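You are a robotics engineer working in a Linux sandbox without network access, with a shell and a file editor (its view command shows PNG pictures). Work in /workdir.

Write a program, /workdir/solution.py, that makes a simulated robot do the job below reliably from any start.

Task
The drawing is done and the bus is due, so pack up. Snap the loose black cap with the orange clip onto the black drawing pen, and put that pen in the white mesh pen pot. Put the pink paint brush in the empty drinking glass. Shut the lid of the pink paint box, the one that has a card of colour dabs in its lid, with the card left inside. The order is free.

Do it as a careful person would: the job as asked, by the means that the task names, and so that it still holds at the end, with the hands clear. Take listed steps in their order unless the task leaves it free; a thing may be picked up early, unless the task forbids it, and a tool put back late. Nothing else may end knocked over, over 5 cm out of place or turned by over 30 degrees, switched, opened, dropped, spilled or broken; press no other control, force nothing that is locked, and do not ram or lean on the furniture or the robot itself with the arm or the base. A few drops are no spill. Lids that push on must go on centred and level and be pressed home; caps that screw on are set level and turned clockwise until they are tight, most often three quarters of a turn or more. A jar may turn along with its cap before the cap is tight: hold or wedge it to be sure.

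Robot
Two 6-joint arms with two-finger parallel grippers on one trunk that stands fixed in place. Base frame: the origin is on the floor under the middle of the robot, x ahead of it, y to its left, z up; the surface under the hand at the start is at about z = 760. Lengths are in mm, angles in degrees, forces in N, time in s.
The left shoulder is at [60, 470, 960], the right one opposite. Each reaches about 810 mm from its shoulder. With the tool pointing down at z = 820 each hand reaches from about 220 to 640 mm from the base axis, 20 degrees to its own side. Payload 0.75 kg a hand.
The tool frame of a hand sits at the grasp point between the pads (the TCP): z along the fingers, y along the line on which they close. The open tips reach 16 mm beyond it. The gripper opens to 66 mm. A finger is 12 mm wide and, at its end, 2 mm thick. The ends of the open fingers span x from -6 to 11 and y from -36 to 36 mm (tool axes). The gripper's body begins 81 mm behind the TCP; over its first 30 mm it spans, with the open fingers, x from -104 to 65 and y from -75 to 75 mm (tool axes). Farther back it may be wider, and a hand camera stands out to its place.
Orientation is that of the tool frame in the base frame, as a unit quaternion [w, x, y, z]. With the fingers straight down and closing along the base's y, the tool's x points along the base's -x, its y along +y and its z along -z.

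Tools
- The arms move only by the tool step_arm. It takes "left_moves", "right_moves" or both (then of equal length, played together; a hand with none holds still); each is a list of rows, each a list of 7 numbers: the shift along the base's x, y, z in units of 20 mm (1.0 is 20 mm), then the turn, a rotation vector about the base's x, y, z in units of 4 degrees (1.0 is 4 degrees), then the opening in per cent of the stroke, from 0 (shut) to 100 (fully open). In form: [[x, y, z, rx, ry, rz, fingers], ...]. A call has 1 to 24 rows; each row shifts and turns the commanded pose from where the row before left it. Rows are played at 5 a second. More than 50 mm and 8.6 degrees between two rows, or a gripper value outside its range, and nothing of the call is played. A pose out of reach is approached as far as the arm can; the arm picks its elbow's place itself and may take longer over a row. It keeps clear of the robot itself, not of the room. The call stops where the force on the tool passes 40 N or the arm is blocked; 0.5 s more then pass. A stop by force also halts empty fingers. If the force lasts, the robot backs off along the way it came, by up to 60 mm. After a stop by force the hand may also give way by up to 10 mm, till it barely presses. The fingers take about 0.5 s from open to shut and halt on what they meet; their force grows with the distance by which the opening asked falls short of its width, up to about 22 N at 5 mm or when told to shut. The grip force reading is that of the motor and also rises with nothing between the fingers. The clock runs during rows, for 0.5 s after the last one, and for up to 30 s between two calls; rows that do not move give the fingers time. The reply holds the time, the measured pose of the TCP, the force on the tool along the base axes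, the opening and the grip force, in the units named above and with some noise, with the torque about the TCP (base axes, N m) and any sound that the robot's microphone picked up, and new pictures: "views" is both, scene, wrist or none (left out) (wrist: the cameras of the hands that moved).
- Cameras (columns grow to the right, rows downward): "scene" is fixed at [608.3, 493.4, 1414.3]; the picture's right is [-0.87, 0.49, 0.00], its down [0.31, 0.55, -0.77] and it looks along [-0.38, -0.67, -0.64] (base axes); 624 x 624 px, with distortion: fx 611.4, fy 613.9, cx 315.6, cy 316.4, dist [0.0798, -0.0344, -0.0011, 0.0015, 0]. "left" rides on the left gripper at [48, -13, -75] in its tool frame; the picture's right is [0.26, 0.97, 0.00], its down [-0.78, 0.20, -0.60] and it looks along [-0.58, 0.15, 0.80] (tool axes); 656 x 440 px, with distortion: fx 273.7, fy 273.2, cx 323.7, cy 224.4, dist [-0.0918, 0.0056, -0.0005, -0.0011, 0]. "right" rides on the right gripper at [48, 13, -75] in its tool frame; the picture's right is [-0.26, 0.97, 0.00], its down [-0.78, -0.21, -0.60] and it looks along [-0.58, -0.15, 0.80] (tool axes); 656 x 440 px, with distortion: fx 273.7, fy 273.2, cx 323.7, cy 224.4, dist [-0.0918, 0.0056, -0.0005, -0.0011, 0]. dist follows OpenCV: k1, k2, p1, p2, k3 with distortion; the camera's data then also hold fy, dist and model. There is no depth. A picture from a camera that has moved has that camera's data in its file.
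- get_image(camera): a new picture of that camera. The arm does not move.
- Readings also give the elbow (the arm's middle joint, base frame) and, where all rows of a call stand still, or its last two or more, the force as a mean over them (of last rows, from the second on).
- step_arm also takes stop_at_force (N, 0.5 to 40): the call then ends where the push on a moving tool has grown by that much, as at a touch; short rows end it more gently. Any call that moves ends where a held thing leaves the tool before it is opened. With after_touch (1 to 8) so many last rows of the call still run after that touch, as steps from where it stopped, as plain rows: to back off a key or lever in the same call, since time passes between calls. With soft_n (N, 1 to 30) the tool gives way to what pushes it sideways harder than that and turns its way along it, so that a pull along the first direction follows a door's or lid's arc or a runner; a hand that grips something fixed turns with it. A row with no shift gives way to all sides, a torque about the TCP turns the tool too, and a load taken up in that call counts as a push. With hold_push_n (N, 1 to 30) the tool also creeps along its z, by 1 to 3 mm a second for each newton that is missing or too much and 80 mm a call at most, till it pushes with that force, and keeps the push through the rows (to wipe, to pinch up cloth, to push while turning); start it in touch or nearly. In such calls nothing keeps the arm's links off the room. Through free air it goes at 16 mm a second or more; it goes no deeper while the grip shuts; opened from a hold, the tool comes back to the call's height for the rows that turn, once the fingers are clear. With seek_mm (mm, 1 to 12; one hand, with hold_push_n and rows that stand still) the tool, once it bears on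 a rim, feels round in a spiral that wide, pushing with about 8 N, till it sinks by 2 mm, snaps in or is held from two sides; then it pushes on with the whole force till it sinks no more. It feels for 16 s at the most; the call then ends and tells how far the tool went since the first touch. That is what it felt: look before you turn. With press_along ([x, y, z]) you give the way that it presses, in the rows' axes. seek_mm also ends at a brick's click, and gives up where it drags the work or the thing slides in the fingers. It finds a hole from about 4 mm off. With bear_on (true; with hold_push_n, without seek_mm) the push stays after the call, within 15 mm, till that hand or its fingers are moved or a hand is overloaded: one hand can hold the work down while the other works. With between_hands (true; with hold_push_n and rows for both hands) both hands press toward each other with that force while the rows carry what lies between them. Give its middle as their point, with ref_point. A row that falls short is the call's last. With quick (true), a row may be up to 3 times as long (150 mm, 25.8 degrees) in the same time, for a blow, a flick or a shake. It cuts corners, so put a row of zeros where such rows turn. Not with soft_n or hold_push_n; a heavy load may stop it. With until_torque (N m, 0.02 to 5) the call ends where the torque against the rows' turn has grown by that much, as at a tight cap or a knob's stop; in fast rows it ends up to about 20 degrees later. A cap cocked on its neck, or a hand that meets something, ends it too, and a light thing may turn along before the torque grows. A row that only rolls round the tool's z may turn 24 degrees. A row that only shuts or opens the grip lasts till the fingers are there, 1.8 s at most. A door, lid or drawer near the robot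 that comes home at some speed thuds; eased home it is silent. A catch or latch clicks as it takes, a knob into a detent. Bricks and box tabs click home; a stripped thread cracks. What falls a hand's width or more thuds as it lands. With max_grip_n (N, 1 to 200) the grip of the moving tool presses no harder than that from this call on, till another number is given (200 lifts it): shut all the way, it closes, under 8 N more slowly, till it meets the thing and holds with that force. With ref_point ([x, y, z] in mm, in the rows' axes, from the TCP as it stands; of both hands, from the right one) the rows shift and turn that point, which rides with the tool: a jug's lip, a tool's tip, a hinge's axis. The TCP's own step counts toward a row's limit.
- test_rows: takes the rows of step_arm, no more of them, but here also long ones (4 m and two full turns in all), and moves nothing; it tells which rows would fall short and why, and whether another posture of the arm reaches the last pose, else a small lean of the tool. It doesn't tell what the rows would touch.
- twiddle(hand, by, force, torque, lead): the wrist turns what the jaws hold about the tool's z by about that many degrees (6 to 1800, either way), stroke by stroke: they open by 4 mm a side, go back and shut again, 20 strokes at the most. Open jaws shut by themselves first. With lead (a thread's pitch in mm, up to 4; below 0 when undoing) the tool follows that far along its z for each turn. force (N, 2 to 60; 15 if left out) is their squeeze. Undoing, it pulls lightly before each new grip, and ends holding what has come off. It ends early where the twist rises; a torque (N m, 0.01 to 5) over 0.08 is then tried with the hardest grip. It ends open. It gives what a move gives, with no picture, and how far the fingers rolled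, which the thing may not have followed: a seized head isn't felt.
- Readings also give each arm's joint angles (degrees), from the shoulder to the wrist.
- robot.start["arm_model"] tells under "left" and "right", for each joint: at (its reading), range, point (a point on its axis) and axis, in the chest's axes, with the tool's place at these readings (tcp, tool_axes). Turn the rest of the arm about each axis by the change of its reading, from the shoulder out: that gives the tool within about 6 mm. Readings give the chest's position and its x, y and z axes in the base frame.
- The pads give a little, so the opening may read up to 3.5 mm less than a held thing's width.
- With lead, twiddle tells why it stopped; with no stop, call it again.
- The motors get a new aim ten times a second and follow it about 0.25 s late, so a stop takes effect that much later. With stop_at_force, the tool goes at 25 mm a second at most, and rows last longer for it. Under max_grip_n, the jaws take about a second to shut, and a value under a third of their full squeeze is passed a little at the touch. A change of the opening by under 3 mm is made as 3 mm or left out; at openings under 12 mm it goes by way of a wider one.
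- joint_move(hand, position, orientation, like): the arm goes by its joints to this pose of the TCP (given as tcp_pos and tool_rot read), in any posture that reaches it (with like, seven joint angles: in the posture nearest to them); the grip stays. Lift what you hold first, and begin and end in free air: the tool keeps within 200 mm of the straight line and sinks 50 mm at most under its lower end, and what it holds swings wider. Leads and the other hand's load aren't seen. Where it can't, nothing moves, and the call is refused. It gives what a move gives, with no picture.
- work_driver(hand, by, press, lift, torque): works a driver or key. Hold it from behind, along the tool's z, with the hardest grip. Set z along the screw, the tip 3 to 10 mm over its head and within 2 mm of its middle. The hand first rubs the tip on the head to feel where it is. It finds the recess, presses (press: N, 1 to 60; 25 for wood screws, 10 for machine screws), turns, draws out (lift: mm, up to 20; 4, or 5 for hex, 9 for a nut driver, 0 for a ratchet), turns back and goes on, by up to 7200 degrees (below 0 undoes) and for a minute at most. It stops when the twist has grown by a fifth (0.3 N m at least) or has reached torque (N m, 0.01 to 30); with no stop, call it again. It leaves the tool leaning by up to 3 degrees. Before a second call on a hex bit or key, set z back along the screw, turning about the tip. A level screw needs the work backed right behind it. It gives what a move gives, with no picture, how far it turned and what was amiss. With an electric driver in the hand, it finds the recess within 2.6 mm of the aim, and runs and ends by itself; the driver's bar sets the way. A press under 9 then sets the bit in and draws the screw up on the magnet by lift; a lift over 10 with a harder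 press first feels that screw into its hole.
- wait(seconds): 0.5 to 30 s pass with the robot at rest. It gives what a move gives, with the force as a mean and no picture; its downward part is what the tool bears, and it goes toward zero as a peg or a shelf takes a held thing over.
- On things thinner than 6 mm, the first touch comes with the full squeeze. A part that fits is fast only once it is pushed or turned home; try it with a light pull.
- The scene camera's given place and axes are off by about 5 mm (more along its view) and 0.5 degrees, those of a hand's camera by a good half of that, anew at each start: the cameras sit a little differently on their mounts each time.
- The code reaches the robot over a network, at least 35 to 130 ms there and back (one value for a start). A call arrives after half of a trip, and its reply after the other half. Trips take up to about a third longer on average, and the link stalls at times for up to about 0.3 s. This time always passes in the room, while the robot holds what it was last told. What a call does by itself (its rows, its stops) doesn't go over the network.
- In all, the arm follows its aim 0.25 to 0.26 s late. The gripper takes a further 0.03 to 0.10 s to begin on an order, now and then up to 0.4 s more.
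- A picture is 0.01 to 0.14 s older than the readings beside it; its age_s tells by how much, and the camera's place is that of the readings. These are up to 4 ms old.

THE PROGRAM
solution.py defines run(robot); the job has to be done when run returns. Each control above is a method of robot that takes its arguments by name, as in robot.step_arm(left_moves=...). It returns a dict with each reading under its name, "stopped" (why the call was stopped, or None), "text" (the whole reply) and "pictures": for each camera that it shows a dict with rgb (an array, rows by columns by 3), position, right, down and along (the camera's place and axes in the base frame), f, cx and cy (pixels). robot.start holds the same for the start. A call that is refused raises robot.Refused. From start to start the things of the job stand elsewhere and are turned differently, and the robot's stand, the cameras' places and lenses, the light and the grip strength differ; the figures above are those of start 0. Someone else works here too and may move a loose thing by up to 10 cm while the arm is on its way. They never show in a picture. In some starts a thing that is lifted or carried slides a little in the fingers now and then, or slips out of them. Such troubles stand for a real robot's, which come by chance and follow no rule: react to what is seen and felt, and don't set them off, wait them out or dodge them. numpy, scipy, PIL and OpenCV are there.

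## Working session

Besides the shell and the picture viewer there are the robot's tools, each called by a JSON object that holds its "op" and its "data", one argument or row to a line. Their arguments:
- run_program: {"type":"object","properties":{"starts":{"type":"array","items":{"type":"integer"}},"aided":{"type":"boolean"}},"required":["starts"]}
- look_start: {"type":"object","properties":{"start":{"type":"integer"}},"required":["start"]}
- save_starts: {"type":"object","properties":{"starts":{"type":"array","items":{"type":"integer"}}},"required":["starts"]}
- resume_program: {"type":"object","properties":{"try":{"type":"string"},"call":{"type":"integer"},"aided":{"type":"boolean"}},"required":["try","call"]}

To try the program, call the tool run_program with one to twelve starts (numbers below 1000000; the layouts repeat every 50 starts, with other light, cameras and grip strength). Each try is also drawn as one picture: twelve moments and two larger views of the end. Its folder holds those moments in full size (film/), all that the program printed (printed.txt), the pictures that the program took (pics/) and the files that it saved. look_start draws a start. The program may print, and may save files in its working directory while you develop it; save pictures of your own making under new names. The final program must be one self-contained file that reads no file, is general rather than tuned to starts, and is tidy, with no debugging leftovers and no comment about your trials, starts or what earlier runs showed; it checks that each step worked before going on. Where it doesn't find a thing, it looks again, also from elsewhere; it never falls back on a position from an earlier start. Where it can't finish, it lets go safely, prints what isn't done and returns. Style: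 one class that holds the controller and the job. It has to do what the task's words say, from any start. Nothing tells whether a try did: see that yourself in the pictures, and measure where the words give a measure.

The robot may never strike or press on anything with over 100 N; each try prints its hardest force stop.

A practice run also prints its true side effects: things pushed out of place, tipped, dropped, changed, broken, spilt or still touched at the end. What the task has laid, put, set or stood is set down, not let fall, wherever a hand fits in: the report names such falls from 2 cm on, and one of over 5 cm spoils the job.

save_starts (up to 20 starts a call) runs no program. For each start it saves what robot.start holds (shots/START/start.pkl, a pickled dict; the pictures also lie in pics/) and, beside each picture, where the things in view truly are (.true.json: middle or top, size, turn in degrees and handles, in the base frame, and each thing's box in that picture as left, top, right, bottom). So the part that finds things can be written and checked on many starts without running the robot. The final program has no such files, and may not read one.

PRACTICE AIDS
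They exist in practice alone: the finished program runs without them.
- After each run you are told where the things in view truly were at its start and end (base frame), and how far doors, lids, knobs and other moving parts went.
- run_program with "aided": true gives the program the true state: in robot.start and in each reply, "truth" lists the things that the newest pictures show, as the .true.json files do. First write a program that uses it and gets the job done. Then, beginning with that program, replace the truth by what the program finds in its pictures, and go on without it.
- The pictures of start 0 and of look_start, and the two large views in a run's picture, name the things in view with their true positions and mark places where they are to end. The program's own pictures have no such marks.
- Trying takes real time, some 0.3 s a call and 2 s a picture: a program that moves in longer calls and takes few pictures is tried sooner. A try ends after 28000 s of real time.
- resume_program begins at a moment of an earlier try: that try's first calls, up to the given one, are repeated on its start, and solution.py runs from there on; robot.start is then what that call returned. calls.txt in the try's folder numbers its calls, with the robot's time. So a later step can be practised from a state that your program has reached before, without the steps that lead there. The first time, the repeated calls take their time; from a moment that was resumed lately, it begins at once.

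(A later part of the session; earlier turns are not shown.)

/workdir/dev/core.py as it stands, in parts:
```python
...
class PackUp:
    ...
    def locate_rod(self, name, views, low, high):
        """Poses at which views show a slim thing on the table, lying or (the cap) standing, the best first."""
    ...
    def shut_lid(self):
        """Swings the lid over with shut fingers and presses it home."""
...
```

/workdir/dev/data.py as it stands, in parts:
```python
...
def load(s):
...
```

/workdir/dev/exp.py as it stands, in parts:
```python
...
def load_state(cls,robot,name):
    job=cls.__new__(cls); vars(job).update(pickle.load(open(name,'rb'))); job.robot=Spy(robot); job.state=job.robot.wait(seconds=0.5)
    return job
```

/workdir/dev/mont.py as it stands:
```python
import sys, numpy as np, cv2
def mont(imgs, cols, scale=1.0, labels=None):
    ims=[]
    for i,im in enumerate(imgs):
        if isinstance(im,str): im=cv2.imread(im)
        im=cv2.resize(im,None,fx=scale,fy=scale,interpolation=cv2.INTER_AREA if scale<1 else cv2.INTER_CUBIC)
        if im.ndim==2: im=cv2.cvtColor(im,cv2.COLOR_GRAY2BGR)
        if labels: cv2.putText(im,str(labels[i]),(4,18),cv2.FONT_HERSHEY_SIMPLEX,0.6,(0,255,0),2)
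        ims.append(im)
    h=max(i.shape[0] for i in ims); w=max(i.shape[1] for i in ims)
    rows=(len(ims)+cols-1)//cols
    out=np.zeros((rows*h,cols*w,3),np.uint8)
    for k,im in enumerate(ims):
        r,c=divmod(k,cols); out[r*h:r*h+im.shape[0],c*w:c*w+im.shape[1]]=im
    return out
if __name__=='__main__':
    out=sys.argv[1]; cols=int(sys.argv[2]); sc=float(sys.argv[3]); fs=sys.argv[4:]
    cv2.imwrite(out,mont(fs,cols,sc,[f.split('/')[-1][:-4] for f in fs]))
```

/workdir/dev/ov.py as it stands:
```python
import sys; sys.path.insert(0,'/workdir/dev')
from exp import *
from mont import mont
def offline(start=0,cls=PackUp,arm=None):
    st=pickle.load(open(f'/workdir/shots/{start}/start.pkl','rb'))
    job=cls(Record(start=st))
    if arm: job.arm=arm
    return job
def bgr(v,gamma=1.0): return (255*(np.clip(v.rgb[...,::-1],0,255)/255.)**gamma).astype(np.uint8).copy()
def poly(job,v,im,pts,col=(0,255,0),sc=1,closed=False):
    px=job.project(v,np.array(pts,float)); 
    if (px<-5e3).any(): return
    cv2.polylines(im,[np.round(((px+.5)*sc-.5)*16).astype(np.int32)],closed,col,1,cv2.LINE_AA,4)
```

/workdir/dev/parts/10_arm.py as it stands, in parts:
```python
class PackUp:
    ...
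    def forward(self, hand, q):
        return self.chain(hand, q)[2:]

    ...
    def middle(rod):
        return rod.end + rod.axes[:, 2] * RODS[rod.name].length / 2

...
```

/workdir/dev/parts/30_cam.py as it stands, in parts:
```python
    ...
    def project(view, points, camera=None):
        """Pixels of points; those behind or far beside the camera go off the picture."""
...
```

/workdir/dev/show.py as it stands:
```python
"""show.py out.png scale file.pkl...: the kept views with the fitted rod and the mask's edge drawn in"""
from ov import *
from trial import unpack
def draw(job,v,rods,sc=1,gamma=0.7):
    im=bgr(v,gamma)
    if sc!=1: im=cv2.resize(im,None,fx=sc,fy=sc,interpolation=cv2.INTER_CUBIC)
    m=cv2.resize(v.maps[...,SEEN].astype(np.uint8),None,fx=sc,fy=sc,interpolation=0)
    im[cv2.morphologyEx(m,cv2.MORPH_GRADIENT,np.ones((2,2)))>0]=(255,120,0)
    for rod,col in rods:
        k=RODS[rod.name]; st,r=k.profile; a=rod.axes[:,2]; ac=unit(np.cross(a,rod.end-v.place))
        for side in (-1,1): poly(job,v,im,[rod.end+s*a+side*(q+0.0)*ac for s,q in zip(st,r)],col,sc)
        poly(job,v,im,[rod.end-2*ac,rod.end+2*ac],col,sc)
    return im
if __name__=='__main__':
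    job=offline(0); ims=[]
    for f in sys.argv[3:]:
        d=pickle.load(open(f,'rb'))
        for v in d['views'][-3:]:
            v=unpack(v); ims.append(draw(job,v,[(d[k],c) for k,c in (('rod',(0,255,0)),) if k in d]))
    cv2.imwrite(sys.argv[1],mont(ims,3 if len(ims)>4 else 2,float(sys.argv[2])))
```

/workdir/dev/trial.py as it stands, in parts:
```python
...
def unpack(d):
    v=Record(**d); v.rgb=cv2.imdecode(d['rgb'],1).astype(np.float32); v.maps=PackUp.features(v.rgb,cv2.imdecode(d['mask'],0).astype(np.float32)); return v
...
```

{"op": "run_program", "data": {
  "starts": [0,2,5,16],
  "aided": true
}}

```text
start 0: the program crashed; ended at 1272 s after 641 calls; force stops 1, the hardest at 40 N; side effects: glass tipped; glass was pushed out of place; brush is still touched; picture: runs/026_start0/film.png
truly, at the start (base frame, mm): black drawing pen middle [480.0, -103.0, 765.0], turned 0.0 degrees; pen pot middle [560.0, -130.0, 809.0], turned -90.0 degrees; round paint brush middle [390.0, -248.0, 763.0], turned -69.0 degrees; drinking glass middle [484.0, -276.0, 813.0], turned 173.0 degrees; new paint box lid middle [489.0, 80.0, 836.0], turned to 112.7 degrees (shut 0.0, open 185.0); new umber paint pan middle [375.0, 92.0, 775.0], turned -90.0 degrees; new olive paint pan middle [375.0, 74.0, 775.0], turned -90.0 degrees; new sap green paint pan middle [375.0, 111.0, 775.0], turned -90.0 degrees; new sepia paint pan middle [375.0, 55.0, 775.0], turned -90.0 degrees; new sienna paint pan middle [375.0, 130.0, 775.0], turned -90.0 degrees; colour swatch card middle [487.0, 80.0, 834.0], turned -90.0 degrees; new slate paint pan middle [375.0, 37.0, 775.0], turned -90.0 degrees; new indigo paint pan middle [396.0, 92.0, 775.0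], turned -90.0 degrees; new turquoise paint pan middle [396.0, 74.0, 775.0], turned -90.0 degrees; new black paint pan middle [375.0, 18.0, 775.0], turned -90.0 degrees; new sky blue paint pan middle [396.0, 111.0, 775.0], turned -90.0 degrees
truly, at the end (base frame, mm): black drawing pen middle [563.0, -113.0, 832.0], turned -62.0 degrees; pen pot middle [560.0, -130.0, 809.0], turned -90.0 degrees; round paint brush middle [570.0, -430.0, 977.0], turned 77.0 degrees; drinking glass middle [435.0, -339.0, 794.0], turned -84.0 degrees; new paint box lid middle [397.0, 82.0, 788.0], turned to -0.0 degrees (shut 0.0, open 185.0); pocket journal middle [676.0, -434.0, 767.0], turned 110.0 degrees; desk lamp plug middle [390.0, -410.0, 772.0], turned -90.0 degrees; pocket journal cover middle [724.0, -564.0, 767.0], turned to 180.0 degrees (shut 0.0, open 180.0); black pen cap middle [557.0, -135.0, 783.0], turned 101.0 degrees; desk lamp cord middle [340.0, -531.0, 767.0]; glass water jug middle [459.0, 447.0, 873.0], turned -90.0 degrees; pencil middle [860.0, -385.0, 764.0], turned 3.0 degrees; spiral sketchbook middle [776.0, -175.0, 770.0], turned 102.0 degrees; top sketchbook page middle [775.0, -170.0, 773.0], turned to -0.0 degrees (shut 0.0, open 178.0); eraser middle [905.0, -430.0, 766.0], turned -20.0 degrees; desk lamp middle [479.0, -740.0, 988.0], turned 110.0 degrees
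truly, parts that move: new paint box lid turns from 0 (shut) to 185 (open) degrees: 112.7 at the start, -0 to 112.7 on the way, -0 at the end; desk lamp switch slides from 0 (shut) to 2 (open) mm: -0 at the start, -0 to -0 on the way, -0 at the end; pocket journal cover turns from 0 (shut) to 180 (open) degrees: 180 at the start, 180 to 180 on the way, 180 at the end; top sketchbook page turns from 0 (shut) to 178 (open) degrees: -0 at the start, -0 to -0 on the way, -0 at the end; used paint box lid turns from 0 (shut) to 185 (open) degrees: 183.2 at the start, 183.2 to 183.2 on the way, 183.2 at the end; travel journal cover turns from 0 (shut) to 174 (open) degrees: 135 at the start, 135 to 135 on the way, 135 at the end
Traceback (most recent call last):
  File "solution.py", line 6, in run
    job.step('shut_lid'); job.step('cap_pen') and job.step('stow','capped pen','pot') and job.step('stow','brush','glass')
                                                                                          ~~~~~~~~^^^^^^^^^^^^^^^^^^^^^^^^
  File "/workdir/dev/trial.py", line 88, in step
    getattr(s,name)(*a); s.say('DONE',name,*a); s.recent=[]; save_state(s,name+''.join(a).replace(' ','')+'.state'); return True
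    ~~~~~~~~~~~~~~~^^^^
  File "/workdir/dev/core.py", line 1490, in stow
    if not self.plan_stow(hand, vessel_name):
           ~~~~~~~~~~~~~~^^^^^^^^^^^^^^^^^^^
  File "/workdir/dev/trial.py", line 79, in plan_stow
    p=super().plan_stow(h,n); s.say('  plan_stow',h,p and (round(p.score),np.round(p.values))); return p
  File "/workdir/dev/core.py", line 1460, in plan_stow
    load, vessel, kind = self.arm[hand].load, self.vessels[name], VESSELS[name]
                                              ~~~~~~~~~~~~^^^^^^
KeyError: 'glass'

start 2: the program ran to its end; ended at 676 s after 310 calls; force stops 0; side effects: pen is still touched; pen/cap is still touched; picture: runs/026_start2/film.png
truly, at the start (base frame, mm): black drawing pen middle [480.0, 47.0, 765.0], turned 0.0 degrees; pen pot middle [547.0, 14.0, 809.0], turned -4.0 degrees; round paint brush middle [396.0, -59.0, 763.0], turned 53.0 degrees; drinking glass middle [526.0, -100.0, 813.0], turned -63.0 degrees; new paint box lid middle [489.0, 230.0, 836.0], turned to 112.7 degrees (shut 0.0, open 185.0); desk lamp plug middle [390.0, -260.0, 772.0], turned -90.0 degrees; colour swatch card middle [487.0, 230.0, 834.0], turned -90.0 degrees; black pen cap middle [390.0, 129.0, 778.0], turned -90.0 degrees; new slate paint pan middle [375.0, 187.0, 775.0], turned -90.0 degrees; new black paint pan middle [375.0, 168.0, 775.0], turned -90.0 degrees; new sepia paint pan middle [375.0, 205.0, 775.0], turned -90.0 degrees; new olive paint pan middle [375.0, 224.0, 775.0], turned -90.0 degrees; new umber paint pan middle [375.0, 242.0, 775.0], turned -90.0 degrees; new cobalt paint pan middle [396.0, 187.0, 775.0], turned -90.0 degrees; new deep green paint pan middle [396.0, 168.0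, 775.0], turned -90.0 degrees; new mint green paint pan middle [396.0, 205.0, 775.0], turned -90.0 degrees
truly, at the end (base frame, mm): black drawing pen middle [411.0, 25.0, 841.0], turned 159.0 degrees; pen pot middle [547.0, 14.0, 809.0], turned -4.0 degrees; round paint brush middle [396.0, -59.0, 763.0], turned 53.0 degrees; drinking glass middle [526.0, -100.0, 813.0], turned -63.0 degrees; new paint box lid middle [394.0, 233.0, 788.0], turned to -0.0 degrees (shut 0.0, open 185.0); black pen cap middle [418.0, 58.0, 939.0], turned 119.0 degrees; new paint box middle [395.0, 233.0, 771.0], turned -91.0 degrees; desk lamp plug middle [390.0, -260.0, 772.0], turned -90.0 degrees; used paint box lid middle [645.0, 218.0, 773.0], turned to 183.2 degrees (shut 0.0, open 185.0); used sand paint pan middle [728.0, 168.0, 775.0], turned 90.0 degrees; used deep yellow paint pan middle [728.0, 187.0, 775.0], turned 90.0 degrees; used lemon yellow paint pan middle [728.0, 205.0, 775.0], turned 90.0 degrees; top sketchbook page middle [775.0, -20.0, 773.0], turned to -0.0 degrees (shut 0.0, open 178.0); used rose red paint pan middle [749.0, 168.0, 775.0], turned 90.0 degrees; spiral sketchbook middle [776.0, -25.0, 770.0], turned 102.0 degrees; used orange paint pan middle [728.0, 224.0, 775.0], turned 90.0 degrees
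truly, parts that move: new paint box lid turns from 0 (shut) to 185 (open) degrees: 112.7 at the start, -0 to 112.7 on the way, -0 at the end; desk lamp switch slides from 0 (shut) to 2 (open) mm: -0 at the start, -0 to -0 on the way, -0 at the end; pocket journal cover turns from 0 (shut) to 180 (open) degrees: 180 at the start, 180 to 180 on the way, 180 at the end; top sketchbook page turns from 0 (shut) to 178 (open) degrees: -0 at the start, -0 to -0 on the way, -0 at the end; used paint box lid turns from 0 (shut) to 185 (open) degrees: 183.2 at the start, 183.2 to 183.2 on the way, 183.2 at the end

start 5: the program ran to its end; ended at 836 s after 401 calls; force stops 0; side effects: none; picture: runs/026_start5/film.png
truly, at the start (base frame, mm): black drawing pen middle [530.0, -53.0, 765.0], turned 0.0 degrees; pen pot middle [610.0, -80.0, 809.0], turned -90.0 degrees; round paint brush middle [400.0, -162.0, 763.0], turned -31.0 degrees; drinking glass middle [557.0, -227.0, 813.0], turned 82.0 degrees; new paint box lid middle [539.0, 130.0, 836.0], turned to 112.7 degrees (shut 0.0, open 185.0); new slate paint pan middle [425.0, 87.0, 775.0], turned -90.0 degrees; new sepia paint pan middle [425.0, 105.0, 775.0], turned -90.0 degrees; new black paint pan middle [425.0, 68.0, 775.0], turned -90.0 degrees; new olive paint pan middle [425.0, 124.0, 775.0], turned -90.0 degrees; new umber paint pan middle [425.0, 142.0, 775.0], turned -90.0 degrees; new sap green paint pan middle [425.0, 161.0, 775.0], turned -90.0 degrees; black pen cap middle [440.0, 29.0, 778.0], turned -90.0 degrees; new cobalt paint pan middle [446.0, 87.0, 775.0], turned -90.0 degrees; new mint green paint pan middle [446.0, 105.0, 775.0], turned -90.0 degrees;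 new deep green paint pan middle [446.0, 68.0, 775.0], turned -90.0 degrees; new sienna paint pan middle [425.0, 180.0, 775.0], turned -90.0 degrees
truly, at the end (base frame, mm): black drawing pen middle [622.0, -82.0, 828.0], turned 173.0 degrees; pen pot middle [610.0, -80.0, 809.0], turned -90.0 degrees; round paint brush middle [579.0, -226.0, 852.0], turned 7.0 degrees; drinking glass middle [557.0, -227.0, 813.0], turned 82.0 degrees; new paint box lid middle [447.0, 131.0, 788.0], turned to -0.0 degrees (shut 0.0, open 185.0); black pen cap middle [600.0, -62.0, 782.0], turned -31.0 degrees; desk lamp plug middle [440.0, -360.0, 772.0], turned -90.0 degrees; pocket journal middle [726.0, -384.0, 767.0], turned 110.0 degrees; top sketchbook page middle [825.0, -120.0, 773.0], turned to -0.0 degrees (shut 0.0, open 178.0); spiral sketchbook middle [826.0, -125.0, 770.0], turned 102.0 degrees; desk lamp cord middle [390.0, -481.0, 767.0]; new paint box middle [447.0, 131.0, 771.0], turned -90.0 degrees; used paint box lid middle [695.0, 118.0, 773.0], turned to 183.2 degrees (shut 0.0, open 185.0); used sand paint pan middle [778.0, 68.0, 775.0], turned 90.0 degrees; used rose red paint pan middle [799.0, 68.0, 775.0], turned 90.0 degrees; used deep yellow paint pan middle [778.0, 87.0, 775.0], turned 90.0 degrees
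truly, parts that move: new paint box lid turns from 0 (shut) to 185 (open) degrees: 112.7 at the start, -0 to 112.7 on the way, -0 at the end; desk lamp switch slides from 0 (shut) to 2 (open) mm: -0 at the start, -0 to -0 on the way, -0 at the end; pocket journal cover turns from 0 (shut) to 180 (open) degrees: 180 at the start, 180 to 180 on the way, 180 at the end; top sketchbook page turns from 0 (shut) to 178 (open) degrees: -0 at the start, -0 to -0 on the way, -0 at the end; used paint box lid turns from 0 (shut) to 185 (open) degrees: 183.2 at the start, 183.2 to 183.2 on the way, 183.2 at the end

start 16: the program ran to its end; ended at 639 s after 299 calls; force stops 2, the hardest at 40 N; side effects: pen is still touched; pen/cap is still touched; picture: runs/026_start16/film.png
truly, at the start (base frame, mm): black drawing pen middle [530.0, 97.0, 765.0], turned 0.0 degrees; pen pot middle [593.0, 52.0, 809.0], turned -97.0 degrees; round paint brush middle [421.0, -73.0, 763.0], turned -31.0 degrees; drinking glass middle [535.0, -204.0, 813.0], turned -168.0 degrees; new paint box lid middle [539.0, 280.0, 836.0], turned to 112.7 degrees (shut 0.0, open 185.0); colour swatch card middle [537.0, 280.0, 834.0], turned -90.0 degrees; new slate paint pan middle [425.0, 237.0, 775.0], turned -90.0 degrees; new black paint pan middle [425.0, 218.0, 775.0], turned -90.0 degrees; new sepia paint pan middle [425.0, 255.0, 775.0], turned -90.0 degrees; black pen cap middle [440.0, 179.0, 778.0], turned -90.0 degrees; new olive paint pan middle [425.0, 274.0, 775.0], turned -90.0 degrees; new cobalt paint pan middle [446.0, 237.0, 775.0], turned -90.0 degrees; new deep green paint pan middle [446.0, 218.0, 775.0], turned -90.0 degrees; new umber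 paint pan middle [425.0, 292.0, 775.0], turned -90.0 degrees; new mint green paint pan middle [446.0, 255.0, 775.0], turned -90.0 degrees; new turquoise paint pan middle [446.0, 274.0, 775.0], turned -90.0 degrees
truly, at the end (base frame, mm): black drawing pen middle [444.0, 33.0, 831.0], turned 167.0 degrees; pen pot middle [593.0, 52.0, 809.0], turned -97.0 degrees; round paint brush middle [421.0, -73.0, 763.0], turned -31.0 degrees; drinking glass middle [535.0, -204.0, 813.0], turned -168.0 degrees; new paint box lid middle [448.0, 281.0, 788.0], turned to -0.0 degrees (shut 0.0, open 185.0); black pen cap middle [439.0, 40.0, 957.0], turned 72.0 degrees; desk lamp plug middle [440.0, -210.0, 772.0], turned -90.0 degrees; new paint box middle [449.0, 281.0, 771.0], turned -90.0 degrees; used paint box lid middle [695.0, 268.0, 773.0], turned to 183.2 degrees (shut 0.0, open 185.0); desk lamp cord middle [390.0, -331.0, 767.0]; top sketchbook page middle [825.0, 30.0, 773.0], turned to -0.0 degrees (shut 0.0, open 178.0); used sand paint pan middle [778.0, 218.0, 775.0], turned 90.0 degrees; spiral sketchbook middle [826.0, 25.0, 770.0], turned 102.0 degrees; pocket journal middle [726.0, -234.0, 767.0], turned 110.0 degrees; used deep yellow paint pan middle [778.0, 237.0, 775.0], turned 90.0 degrees; used rose red paint pan middle [799.0, 218.0, 775.0], turned 90.0 degrees
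truly, parts that move: new paint box lid turns from 0 (shut) to 185 (open) degrees: 112.7 at the start, -0 to 112.7 on the way, -0 at the end; pocket journal cover turns from 0 (shut) to 180 (open) degrees: 180 at the start, 180 to 180 on the way, 180 at the end; used paint box lid turns from 0 (shut) to 185 (open) degrees: 183.2 at the start, 183.2 to 183.2 on the way, 183.2 at the end; top sketchbook page turns from 0 (shut) to 178 (open) degrees: -0 at the start, -0 to -0 on the way, -0 at the end
```

```bash
cd /workdir; cat runs/026_start0/out.txt | grep -v 'state saved' | cut -c1-230
```

```text
65 t128 box [399.12  80.17 760.  ] 0.1 116.5
96 t172 stock pot 0.44 glass 0.36 pen 0.31 cap 0.39 brush 0.69
96 t172 DONE take_stock
  [call 112 t 211.9 ] heard: click
114 t214 DONE shut_lid
126 t241 found pen 0.28 err [-0.1  0.   0. ] tilt 90/90 3 views
126 t241   pick pen right [  0.4   0.3   1.  -12.7  -0.8] score 11 [ 38.  40.  88.  12.  31. -63.]
131 t255   hover True 0.49 [ 0.2 -1.1  0. ]
133 t258     grip right 8.5 tip z 3.0
135 t260   picked along 51.2 off 6.3 slant 71.7 width 8.5
  [call 168 t 333.0 ] left hand out of reach, approached as far as the arm can: row 8 (row 8: the arm would meet the robot's body; short by 7.0 mm and 6.0 degrees)
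  [call 202 t 411.4 ] left hand out of reach, approached as far as the arm can: row 15 (row 15: the arm would meet the robot's body; short by 7.0 mm and 6.0 degrees)
202 t411     ~ SLID pen right [0.6 1.7 3.1] down is [0.3 0.2 0.9]
  [call 204 t 413.6 ] left hand out of reach, approached as far as the arm can: row 4 (row 4: the arm would meet the robot's body; short by 4.0 mm and 2.0 degrees)
  [call 206 t 415.8 ] left hand out of reach, approached as far as the arm can: row 4 (row 4: the arm would meet the robot's body; short by 4.0 mm and 3.0 degrees)
206 t416 TROUBLE cap_pen the left arm was stopped on its way
  [call 246 t 489.6 ] stopped in row 16 (right hand): the force on the tool passed its limit at 40 N (the readings are from after the stop); the commanded pose is now the measured one
246 t490     ~ SLID pen right [  1.6  -2.3 -15.9] down is [-0.4  0.5  0.8]
246 t490     ~ MOVED brush [11. 44.  4.] to [401.0, -204.0, 767.0] 4
246 t490     ~ MOVED glass [-50. -27. -19.] to [434.0, -303.0, 794.0] 87
248 t492     ~ MOVED brush [-1. 16.  2.] to [400.0, -188.0, 769.0] 5
248 t492     ~ MOVED glass [-6. 16.  0.] to [428.0, -287.0, 794.0] 87
253 t502     ~ MOVED glass [-1.  3.  1.] to [427.0, -284.0, 795.0] 87
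264 t522 found cap 0.37 err [-0.3  1.1  0.5] tilt 0/0 15 views
265 t524   pick cap left [ 0.1  0.7  0.9 -0.1 -0.1] score 19 [ 53.  48.  69.  13.  46. -38.]
271 t536   hover True 0.13 [ 1.  -3.8  0. ]
273 t539     ~ MOVED brush [1. 3. 0.] to [401.0, -185.0, 769.0] 5
274 t540     grip left 10.8 tip z 17.0
276 t542   picked along 25.6 off -2.4 slant 159.4 width 10.8
276 t542   meeting (94, array([388., -64., 785., -89., 173.,  52., -92.]))
279 t564     ~ MOVED brush [ 1.  2. -5.] to [402.0, -183.0, 764.0] 1
279 t564     ~ MOVED glass [-3. 36.  3.] to [424.0, -248.0, 798.0] 82
288 t582   inspect cap 3.6 3 | was along 25.6 off -2.4 slant 159.4 err [ 0.2  2.4 -0.5] tilt 7/7 | now along 26.8 off -0.7 slant 163.1 err [ 1.7  0.5 -1.5] tilt 10/7
289 t586     ~ SLID pen right [-2.4  0.9  2.8] down is [-0.9 -0.1  0.4]
297 t596   inspect pen 2.8 3 | was along 51.2 off 6.3 slant 71.7 err [ 7.6  5.7 -2.3] tilt 6/46 | now along 56.6 off 4.7 slant 105.1 err [2.8 2.3 2.1] tilt 38/46
  [call 306 t 618.1 ] the left tool went since the first touch: [-13.8, -18.6, -19.7]
309 t626 TROUBLE cap_pen the cap did not snap on
309 t626   meeting (86, array([421., -59., 843., -79., 160.,  31., -90.]))
317 t670     ~ SLID pen right [-2.2  1.4  3.7] down is [0.9 0.  0.5]
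325 t681   inspect cap 6.3 3 | was along 26.8 off -0.7 slant 163.1 err [ 0.8  0.1 -2.3] tilt 20/21 | now along 27.1 off -0.1 slant 163.9 err [ 1.6 -0.2 -2.5] tilt 21/21
328 t694     ~ SLID pen right [ 2.2 -3.1  1.7] down is [-1.  -0.2  0. ]
335 t702   inspect pen 10.0 3 | was along 56.6 off 4.7 slant 105.1 err [ 0.  -2.9  2.9] tilt 20/19 | now along 59.7 off 9.1 slant 102.4 err [1.4 2.4 4.9] tilt 18/19
  [call 344 t 721.4 ] the left tool went since the first touch: [8.1, -14.5, -32.1] | heard: snap | stopped in row 2 (left hand): it sank and bears again, or is held from two sides; the commanded pose is now the measured one
344 t721     ~ MOVED glass [ 15. -90.  -4.] to [439.0, -338.0, 794.0] 87
347 t723   let go right pen [813.0, 938.0] err [0.8 2.6 5.9] tilt 20/18
351 t727   after ([427.0, -70.0, 876.0], 18, [813.0, 938.0])
351 t727 DONE cap_pen
351 t727   plan_stow left None
351 t727   meeting (93, array([ 405.,  -67.,  815.,  -97.,  111., -151.,  148.]))
366 t772   inspect capped pen 19.3 3 | was along 9.9 off -0.1 slant -16.1 err [ 1.8 -1.  -3.6] tilt 69/70 | now along 11.2 off -2.1 slant -17.3 err [ 0.2 -0.6 -0.3] tilt 70/70
376 t795   let go left capped pen [809.0, 865.0] err [ 0.6 -0.9  0.5] tilt 70/70
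377 t796     ~ SLID pen right [45.2  1.4 14.7] down is [-0.7  0.1  0.7]
380 t799   after ([404.0, -72.0, 838.0], 70, [810.0, 866.0])
393 t827 found pot 0.32 [-0.8  0.3] 3 views
393 t827   plan_stow right (51, array([76., 16.,  0.]))
405 t858   inspect capped pen 21.6 3 | was along 113.1 off -1.1 slant 118.4 err [ 0.8 -4.2 -0.7] tilt 15/165 | now along 112.0 off 1.4 slant 118.7 err [ 1.5 -1.3 -0.4] tilt 15/165
405 t858   plan_stow right (52, array([71., 17.,  0.]))
411 t874   let go right capped pen [773.0, 898.0] err [ 0.9 -0.8 -0.5] tilt 17/163
413 t876     ~ MOVED pen [ 2. 10. -3.] to [563.0, -113.0, 832.0] 154
413 t876     ~ MOVED cap [1. 3. 0.] to [557.0, -135.0, 783.0] 154
415 t878   after ([563.0, -113.0, 832.0], 154, [772.0, 892.0])
415 t878 DONE stow capped pen pot
440 t937 found brush 0.75 err [ 0.2 -1.1  0.8] tilt 0/1 6 views
440 t937   pick brush right [ 0.7  0.1  0.  -0.1  0.4] score 38 [ 39.  34.  98.  -4.  51. -50.]
445 t944   hover True 0.70 [ 0.4 -3.1  0. ]
447 t948     ~ MOVED brush [-1.  3. -1.] to [401.0, -180.0, 763.0] 1
447 t948     grip right 6.2 tip z -0.9
449 t950   picked along 120.9 off 4.4 slant -86.4 width 6.0
449 t950   plan_stow right (51, array([-10.,  17., 180.]))
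450 t957     ~ SLID brush right [ 0.7 -0.5 -5.8] down is [-0.1 -0.   1. ]
450 t957     ~ MOVED glass [-4. -1.  0.] to [435.0, -339.0, 794.0] 87
545 t1121     ~ SLID brush right [-3.1 -1.3  1.7] down is [-0.6  0.7  0.3]
597 t1208     ~ SLID brush right [-3.8  0.3 -0. ] down is [0.3 0.2 0.9]
605 t1218     ~ SLID brush right [-2.9  2.   0.6] down is [ 0.3 -0.2  0.9]
634 t1264     ~ SLID brush right [ 0.5 -2.2 -2.9] down is [-0.1  0.6  0.8]
638 t1272 TROUBLE stow the glass was not found
```

```bash
cd /workdir; for s in 2 16; do echo == $s; cat runs/026_start$s/out.txt | grep -v 'state saved' | cut -c1-230; done
```

```text
== 2
64 t119 box [396.82 229.27 760.  ] -0.5 113.5
96 t165 stock pot 0.35 glass 0.32 pen 0.20 cap 0.18 brush 0.62
96 t165 DONE take_stock
  [call 113 t 208.1 ] heard: click
113 t208     ~ MOVED box [-3.  1.  0.] to [395.0, 232.0, 788.0] None
115 t211 DONE shut_lid
147 t276 found pen 0.31 err [ 1.6 -0.5  0. ] tilt 90/90 9 views
148 t282   pick pen left [ 0.3  1.   0.8 -0.1 -0.2] score 35 [ 34.  47.  77.  31.  46. 103.]
152 t291   hover True 0.44 [-0.8 -1.6  0. ]
154 t295     grip left 8.5 tip z 2.3
156 t297   picked along 106.2 off 5.3 slant 116.4 width 8.5
156 t297   meeting (96, array([393.,  -6., 785.,  54.,  62., -17.,  46.]))
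166 t326   inspect pen 14.9 3 | was along 106.2 off 5.3 slant 116.4 err [ 0.8  0.1 -0.1] tilt 62/118 | now along 108.5 off 6.1 slant 115.8 err [-0.2 -1.5 -1.4] tilt 63/118
178 t343   let go left pen [780.0, 848.0] err [ 0.6 -1.6 -1.9] tilt 63/117
182 t347   after ([395.0, -7.0, 814.0], 117, [780.0, 848.0])
195 t372 found cap 0.43 err [2.  1.  0.5] tilt 0/0 3 views
196 t374   pick cap left [ 0.7  0.6  0.9 -0.  -1. ] score 28 [ 53.  44.  78. -16.  70. -49.]
200 t383   hover True 0.29 [ 0.5 -0.5  0. ]
205 t389     grip left 11.3 tip z 15.9
207 t391   picked along 24.5 off 0.4 slant -162.0 width 11.3
207 t391   meeting (94, array([ 396.,  -10.,  785., -100.,  176.,    4.,  108.]))
218 t427   inspect cap 3.5 3 | was along 24.5 off 0.4 slant -162.0 err [ 2.9  0.1 -0. ] tilt 5/4 | now along 25.1 off 10.6 slant -164.6 err [12.5 -4.   0.1] tilt 6/4
230 t456   inspect pen 5.7 3 | was along 56.8 off 2.2 slant 69.2 err [ 0.9 -1.2  1.5] tilt 4/3 | now along 60.2 off 2.6 slant 70.9 err [ 1.  -0.7  4.8] tilt 5/3
  [call 240 t 479.8 ] the left tool went since the first touch: [0.7, -2.8, -8.5] | stopped in row 2 (left hand): it sank and bears again, or is held from two sides; the commanded pose is now the measured one
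243 t486 TROUBLE cap_pen the cap did not snap on
243 t486   meeting (94, array([410.,  36., 803., -76., 180.,  19.,  89.]))
254 t521   inspect cap 2.2 3 | was along 25.1 off 10.6 slant -164.6 err [13.4 -0.1 -0.4] tilt 0/2 | now along 24.7 off 21.4 slant -167.0 err [24.4 -0.9  1. ] tilt 3/2
266 t552   inspect pen 6.2 3 | was along 60.2 off 2.6 slant 70.9 err [ 1.3 -0.9  4.1] tilt 0/3 | now along 64.5 off 2.3 slant 71.0 err [ 1.3 -1.3  8.3] tilt 0/3
  [call 272 t 572.7 ] the left tool went since the first touch: [0.2, 0.2, -6.6] | stopped in row 2 (left hand): it sank and bears again, or is held from two sides; the commanded pose is now the measured one
275 t580 TROUBLE cap_pen the cap did not snap on
275 t580   meeting (93, array([ 411.,   21.,  789., -160.,  170.,    5.,   92.]))
287 t620   inspect cap 2.1 3 | was along 24.7 off 21.4 slant -167.0 err [  7.1 -21.2  -0.2] tilt 10/11 | now along 21.4 off 25.3 slant -159.3 err [  7.9 -24.4  -0.2] tilt 12/11
298 t642   inspect pen 3.5 3 | was along 64.5 off 2.3 slant 71.0 err [ 1.7 -0.3  8.2] tilt 10/7 | now along 61.6 off 2.6 slant 70.5 err [ 1.5 -0.4  5.3] tilt 9/7
307 t676 TROUBLE cap_pen the cap did not snap on
== 16
66 t120 box [452.5  278.79 760.  ] -0.7 113.5
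97 t168 stock pot 0.41 glass 0.32 pen 0.23 cap 0.23 brush 0.58
97 t168 DONE take_stock
  [call 114 t 213.0 ] heard: click
116 t216 DONE shut_lid
148 t273 found pen 0.30 err [ 1.7 -0.6  0. ] tilt 90/90 9 views
149 t278   pick pen left [ 0.2  1.   0.7 -7.3 -0.8] score 33 [ 29.  47.  75.  22.  44. 102.]
153 t286   hover True 0.45 [-0.7 -1.   0. ]
155 t290     grip left 8.4 tip z 2.7
156 t291     ~ MOVED pen [ 3. -2.  1.] to [533.0, 95.0, 766.0] 90
157 t292   picked along 105.7 off 6.5 slant 111.4 width 8.4
157 t292   meeting (95, array([484., -22., 802.,  46.,  61., -84.,  59.]))
166 t316   inspect pen 12.6 3 | was along 105.7 off 6.5 slant 111.4 err [1.8 1.  0.8] tilt 61/119 | now along 107.4 off 7.2 slant 111.8 err [ 1.5 -0.7 -0.1] tilt 61/119
173 t326   let go left pen [788.0, 861.0] err [0.7 0.2 0.1] tilt 61/119
177 t330   after ([482.0, -22.0, 825.0], 119, [788.0, 861.0])
191 t360 found cap 0.33 err [1.  1.9 0.5] tilt 0/0 3 views
192 t362   pick cap left [ 1.   0.8  1.  -0.  -1. ] score 25 [ 41.  46.  71. -10.  75. -33.]
197 t375   hover True 0.26 [-0.5 -0.9  0. ]
199 t378     grip left 11.2 tip z 14.7
201 t380   picked along 23.4 off 0.6 slant -165.1 width 11.2
201 t380   meeting (79, array([ 444.,   33.,  785.,  -29.,  169.,   58., -180.]))
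213 t420   inspect cap 3.7 3 | was along 23.4 off 0.6 slant -165.1 err [ 0.  -0.9  0.6] tilt 12/12 | now along 28.3 off 0.3 slant -163.7 err [ 1.3 -1.1 -4.2] tilt 12/12
224 t441   inspect pen 2.6 3 | was along 49.5 off 0.7 slant 57.7 err [ 1.4 -1.6 -2.6] tilt 11/12 | now along 53.6 off 2.1 slant 59.5 err [ 0.7 -0.1  1.3] tilt 12/12
  [call 232 t 463.8 ] the left tool went since the first touch: [6.3, -9.0, -22.0] | stopped in row 2 (left hand): it sank and bears again, or is held from two sides; the commanded pose is now the measured one
  [call 234 t 468.4 ] stopped in row 8 (left hand): the force on the tool passed its limit at 40 N (the readings are from after the stop); the commanded pose is now the measured one
234 t468     ~ SLID cap left [ 4.7  2.  -5.7] down is [-0.2  0.3  0.9]
237 t473 TROUBLE cap_pen the cap did not snap on
237 t473   meeting (86, array([443.,  42., 789., -31., 176., 125., 180.]))
239 t492     ~ SLID pen right [ 3.  -1.3  1.6] down is [-0.8 -0.1  0.6]
241 t506     ~ SLID pen right [-4.2 -0.2  1. ] down is [0.5 0.8 0.4]
245 t509   inspect cap 1.0 2 | was along 28.3 off 0.3 slant -163.7 err [  2.1  -0.6 -12.1] tilt 4/20 | now along 27.0 off 2.2 slant -164.8 err [  1.4  -2.4 -10.7] tilt 5/20
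254 t531     ~ SLID cap left [-2.7 -2.8 -0.6] down is [ 0.9 -0.2  0.4]
256 t532   inspect pen 0.5 3 | was along 53.6 off 2.1 slant 59.5 err [-0.4 -1.   2.1] tilt 4/11 | now along 52.7 off 1.8 slant 55.8 err [-0.  -0.8  1.3] tilt 7/11
258 t542     ~ SLID cap left [ 2.4  4.1 -0.2] down is [-0.2  0.1  1. ]
  [call 261 t 551.5 ] the left tool went since the first touch: [2.6, -4.4, -12.5] | stopped in row 2 (left hand): it sank and bears again, or is held from two sides; the commanded pose is now the measured one
  [call 264 t 558.0 ] stopped in row 3 (left hand): the force on the tool passed its limit at 40 N (the readings are from after the stop); the commanded pose is now the measured one
264 t558 TROUBLE cap_pen the cap did not snap on
264 t558   meeting (80, array([440.,  36., 785., -70., 176.,  89., 180.]))
269 t579     ~ SLID pen right [-0.1  2.  -3.2] down is [-0.1  0.9  0.3]
273 t588     ~ SLID pen right [ 0.5 -2.6  2.5] down is [0.4 0.6 0.7]
277 t590   inspect cap 3.1 3 | was along 27.0 off 2.2 slant -164.8 err [  1.1  -2.8 -10.3] tilt 5/18 | now along 26.0 off -1.3 slant -164.0 err [ 2.2  0.6 -9.6] tilt 5/18
280 t602     ~ SLID cap left [-1.2 -4.  -1. ] down is [ 0.8 -0.2  0.6]
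288 t613   inspect pen 5.6 3 | was along 52.7 off 1.8 slant 55.8 err [ 1.2 -0.7  1.7] tilt 4/5 | now along 53.6 off 2.4 slant 53.2 err [ 2.2 -0.3  2.7] tilt 5/5
290 t621     ~ SLID cap left [0.3 3.2 1.4] down is [-0.3  0.1  1. ]
  [call 293 t 633.2 ] the left tool went since the first touch: [1.6, -5.9, -31.3] | stopped in row 2 (left hand): it sank and bears again, or is held from two sides; the commanded pose is now the measured one
296 t639 TROUBLE cap_pen the cap did not snap on
```

```bash
cd /workdir/dev
cat > crop.py <<'E'
"""crop.py out.png files...: zoomed crops round the fitted (green) and prior (red) rod"""
from show import *
job=offline(0); ims=[]; N=int(sys.argv[2])
for f in sys.argv[3:]:
    d=pickle.load(open(f,'rb'))
    for v in d['views'][-3:]:
        v=unpack(v); r=d['rod']; im=draw(job,v,[(d[k],c) for k,c in (('before',(0,0,255)),('rod',(0,255,0))) if k in d],2)
        c=job.project(v,(r.end+r.axes[:,2]*14)[None])[0]*2; c=np.clip(c,[N//2,N//2],[1312-N//2,880-N//2]).astype(int)
        ims.append(im[c[1]-N//2:c[1]+N//2,c[0]-N//2:c[0]+N//2])
cv2.imwrite(sys.argv[1],mont(ims,6,1))
E
ls ../runs/026_start{2,16}/v*inspect_cap.pkl; python3 crop.py ../view/a.png 240 $(ls ../runs/026_start2/v*inspect_cap.pkl | head -2) ../runs/026_start16/v*inspect_cap.pkl $(ls ../runs/026_start0/v*inspect_cap.pkl | head -1) $(ls ../runs/026_start{2,16}/v*inspect_pen.pkl | sed -n '2p;6p'); grep -v 'state saved' ../runs/026_start5/out.txt | cut -c1-200 | grep -E 'inspect|call|TROUBLE|~'
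```

```text
../runs/026_start16/v06_inspect_cap.pkl
../runs/026_start16/v08_inspect_cap.pkl
../runs/026_start16/v10_inspect_cap.pkl
../runs/026_start2/v06_inspect_cap.pkl
../runs/026_start2/v08_inspect_cap.pkl
../runs/026_start2/v10_inspect_cap.pkl
  [call 116 t 233.6 ] heard: click
116 t234     ~ MOVED box [-3.  1.  0.] to [447.0, 131.0, 788.0] None
136 t272     ~ MOVED pen [3. 1. 0.] to [533.0, -52.0, 765.0] 90
196 t395 TROUBLE cap_pen the cap is no longer where it was
210 t427     ~ SLID pen right [-0.9  1.5 -3.1] down is [-0.   0.2  1. ]
225 t446     ~ SLID pen right [ 1.2 -0.7  3.4] down is [0.2 0.2 1. ]
268 t548   inspect cap 1.4 3 | was along 25.2 off -0.3 slant 164.2 err [-1.5  1.  -0. ] tilt 8/8 | now along 25.5 off 0.2 slant 164.1 err [-1.   0.9 -0.3] tilt 8/8
278 t566   inspect pen 8.8 3 | was along 51.1 off 9.3 slant 66.6 err [-0.4 -1.9  2.2] tilt 7/7 | now along 51.3 off 11.0 slant 66.3 err [-0.4 -0.2  2.3] tilt 7/7
  [call 288 t 589.4 ] the left tool went since the first touch: [2.1, -5.1, -13.2] | heard: snap | stopped in row 2 (left hand): it sank and bears again, or is held from two sides; the commanded pose 
308 t631   inspect capped pen 17.7 3 | was along 11.5 off 0.2 slant -15.9 err [ 0.5 -0.2  0.7] tilt 62/62 | now along 12.7 off 0.5 slant -16.4 err [0.3 0.9 1.2] tilt 62/62
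315 t640     ~ SLID pen right [-27.9   0.    5.8] down is [0.8 0.2 0.5]
335 t694     ~ SLID cap right [ 2.6 -2.2  3.7] down is [-0.9 -0.   0.3]
345 t712   inspect capped pen 20.1 3 | was along 117.2 off 0.9 slant -117.4 err [-2.2 -1.8 -2. ] tilt 9/169 | now along 118.6 off 3.3 slant -120.3 err [ 2.5 -1.  -2.4] tilt 12/169
354 t731     ~ MOVED pen [10.  3. -9.] to [622.0, -82.0, 828.0] 146
354 t731     ~ MOVED cap [-1. 13. -2.] to [600.0, -62.0, 782.0] 146
393 t822   inspect brush 2.5 1 | was along 122.2 off 6.1 slant -102.6 err [-2.1 -0.6 -0.2] tilt 73/80 | now along 120.4 off 5.6 slant -107.5 err [-0.1 -1.4  1.6] tilt 77/80
399 t834     ~ MOVED brush [ 7. -1. -8.] to [579.0, -226.0, 852.0] 62
```

View /workdir/view/a.png

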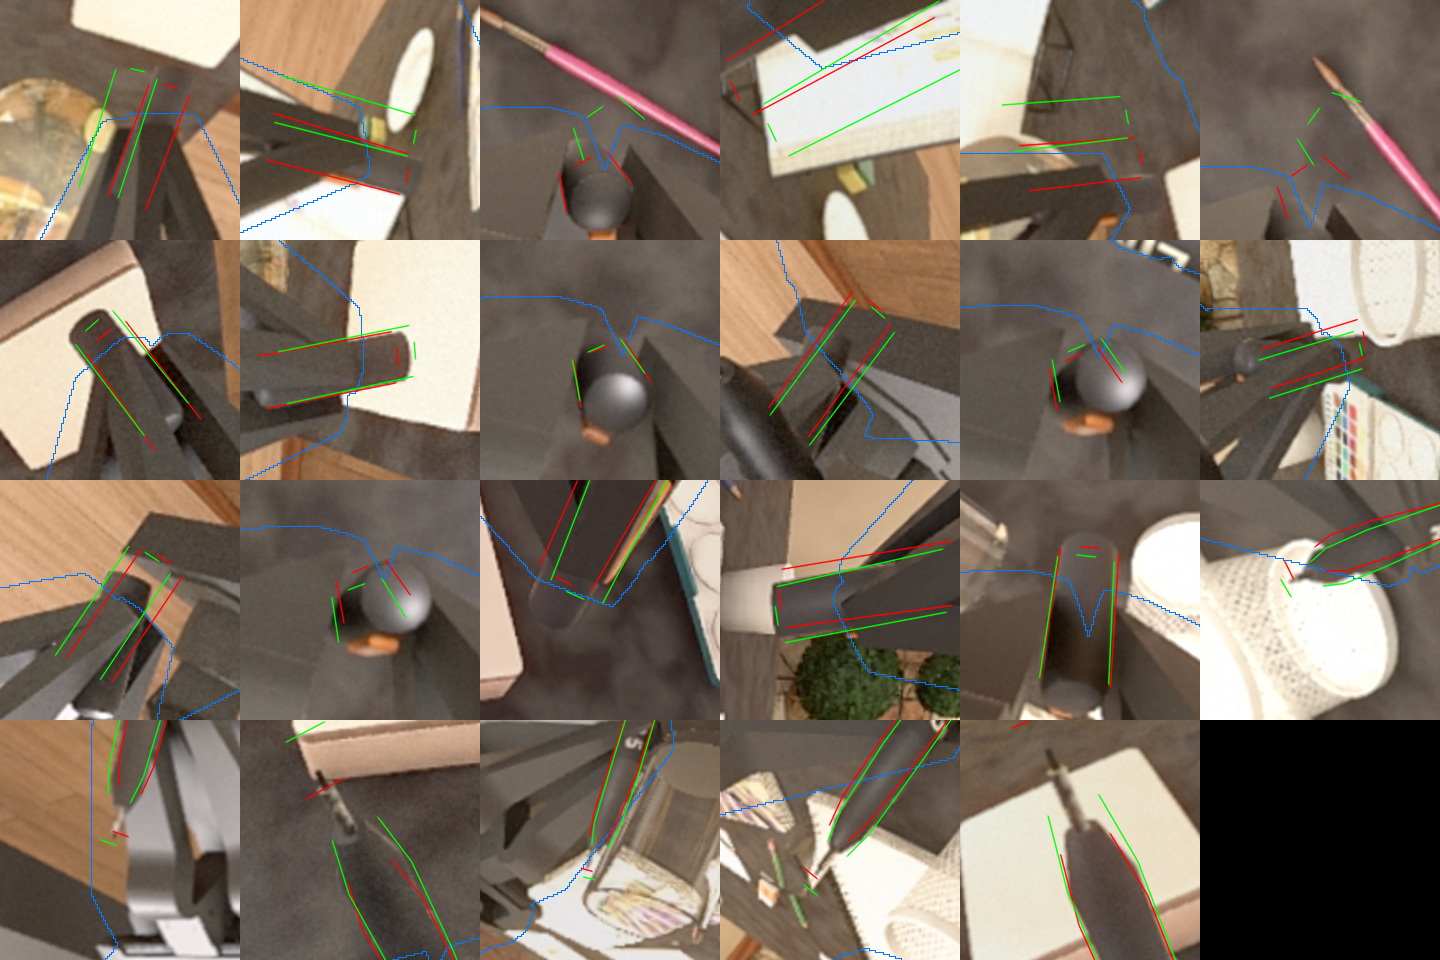

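```bash
cd /workdir
sed -n 238,250p runs/026_start0/calls.txt | tr '\n' ';'; ls runs/026_start0/film | tr '\n' ' '; ls runs/026_start0/pics | grep png | sed -n '58,82p' | tr '\n' ' '; ls runs/026_start0/*.pkl | xargs -n1 basename | tr '\n' ' '
cd dev; cat > t7.py <<'E'
from ov import *
from trial import unpack
job=load_state.__globals__['pickle'].load(open('../runs/026_start0/shut_lid.state','rb')); arm=job['arm']
d=pickle.load(open('../runs/026_start0/v03_find_cap.pkl','rb')); job=offline(0,arm=arm); job.box,job.lane,job.vessels=d['box'],d['lane'],d['vessels']
for v in d['views']: print(v['camera'],np.round(v['q']),np.round(job.forward(v['camera'],v['q']+arm[v['camera']].offset)[0]))
print(job.vessels)
E
python3 t7.py
```

```text
238 469.8 s step_arm;239 470.9 s wait;240 470.9 s get_image;241 473.2 s step_arm;242 474.3 s wait;243 474.3 s get_image;244 480.3 s step_arm;245 485.8 s step_arm;246 489.6 s step_arm;247 490.5 s joint_move;248 491.9 s step_arm;249 494.0 s joint_move;250 497.3 s step_arm;00_0s.png 01_37s.png 02_99s.png 03_151s.png 04_238s.png 05_339s.png 06_536s.png 07_723s.png 08_799s.png 09_878s.png 10_1088s.png 11_1272s.png 261_right.png 265_right.png 268_right.png 271_right.png 274_right.png 277_right.png 280_right.png 283_right.png 293_left.png 297_left.png 301_left.png 306_left.png 314_left.png 325_right.png 330_right.png 332_left.png 336_left.png 340_left.png 342_right.png 368_right.png 372_right.png 374_left.png 379_left.png 383_left.png 385_right.png v01_find_pen.pkl v02_hover_pen.pkl v03_lost_cap.pkl v04_find_cap.pkl v05_hover_cap.pkl v06_inspect_cap.pkl v07_inspect_pen.pkl v08_inspect_cap.pkl v09_inspect_pen.pkl v10_inspect_cappedpen.pkl v11_find_pot.pkl v12_inspect_cappedpen.pkl v13_find_brush.pkl v14_hover_brush.pkl Traceback (most recent call last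):
  File "/workdir/dev/t7.py", line 4, in <module>
    d=pickle.load(open('../runs/026_start0/v03_find_cap.pkl','rb')); job=offline(0,arm=arm); job.box,job.lane,job.vessels=d['box'],d['lane'],d['vessels']
                  ~~~~^^^^^^^^^^^^^^^^^^^^^^^^^^^^^^^^^^^^^^^^^^^^
FileNotFoundError: [Errno 2] No such file or directory: '../runs/026_start0/v03_find_cap.pkl'
```

```bash
cd /workdir/dev; cat > t7.py <<'E'
from ov import *
from trial import unpack
from show import draw
st=pickle.load(open('../runs/026_start0/shut_lid.state','rb')); arm=st['arm']
d=pickle.load(open('../runs/026_start0/v03_lost_cap.pkl','rb')); e=pickle.load(open('../runs/026_start0/v04_find_cap.pkl','rb')); job=offline(0,arm=arm); job.box,job.lane,job.vessels=d['box'],d['lane'],d['vessels']
for v in d['views'][:4]+e['views']: print(v['camera'],np.round(v['q']),np.round(job.forward(v['camera'],v['q']+arm[v['camera']].offset)[0]))
print(len(d['views']),job.vessels,st['rods']['cap'])
vs=[unpack(v) for v in d['views'][:3]]; p=job.middle(st['rods']['cap']); r=job.locate_rod('cap',vs,p-170,p+170)
print([(np.round(x.end),round(x.score,2)) for x in r[:4]])
cv2.imwrite('../view/a.png',mont([draw(job,v,[(r[0],(0,255,0))]) for v in vs],3,0.75))
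E
python3 t7.py
```

```text
left [ 67.  43.  59. -16.  72.  57.] [334. -27. 890.]
left [  63.   50.   43.  -17.   85. -110.] [374. -14. 902.]
left [  78.   30.  101.  -76.   45. -142.] [297.  -4. 874.]
left [  70.   10.  110.  -19.   60. -126.] [243. 137. 904.]
left [60. 44. 53. -3. 78. 42.] [354. -18. 901.]
left [ 48.  39.  68.  17.  59. 135.] [405.   8. 883.]
left [ 60.  28.  94. -19.  27. 154.] [359.   7. 867.]
right [  11.   -2.  110.    4.   62. -114.] [ 420. -389.  970.]
right [  11.    5.  101.   -6.   58. -131.] [ 482. -407.  973.]
right [  13.  -10.  127.   28.   43. -117.] [ 388. -330.  958.]
right [ 14.  12.  99.  12.  44. -89.] [ 528. -327.  958.]
right [ 34.   6. 104.  14.  76. -95.] [ 326. -231.  956.]
right [ 50.  35.  67. -21.  87. -76.] [ 424. -140.  926.]
right [ 59.  20.  82. -13.  52. -54.] [374. -24. 985.]
right [ 59.  30.  78. -34.  48. -68.] [427. -17. 934.]
left [39. 24. 81.  2. 61. 33.] [457. 144. 937.]
left [56. 42. 64.  1. 63. 58.] [373. -10. 871.]
left [ 76.  45.  70. -46.  63. 141.] [322. -35. 856.]
left [  70.   49.   65.  -38.   65. -115.] [356. -18. 830.]
16 {'pot': namespace(place=array([ 558.62, -129.33,  760.  ]), radius=41.0, height=98.0, score=np.float32(0.44351152)), 'glass': namespace(place=array([ 483.62, -276.33,  760.  ]), radius=38.0, height=105.0, score=np.float32(0.36216462))} namespace(name='cap', end=array([389.34, -19.44, 760.  ]), axes=array([[ 0.08,  1.  ,  0.  ],
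       [-1.  ,  0.08,  0.  ],
       [ 0.  ,  0.  ,  1.  ]]), score=np.float64(0.3857206082828843))
[(array([252., 141., 760.]), np.float64(0.27)), (array([390., -20., 760.]), np.float64(0.26)), (array([255., 167., 766.]), np.float64(0.23)), (array([278., 135., 760.]), np.float64(0.2))]
```

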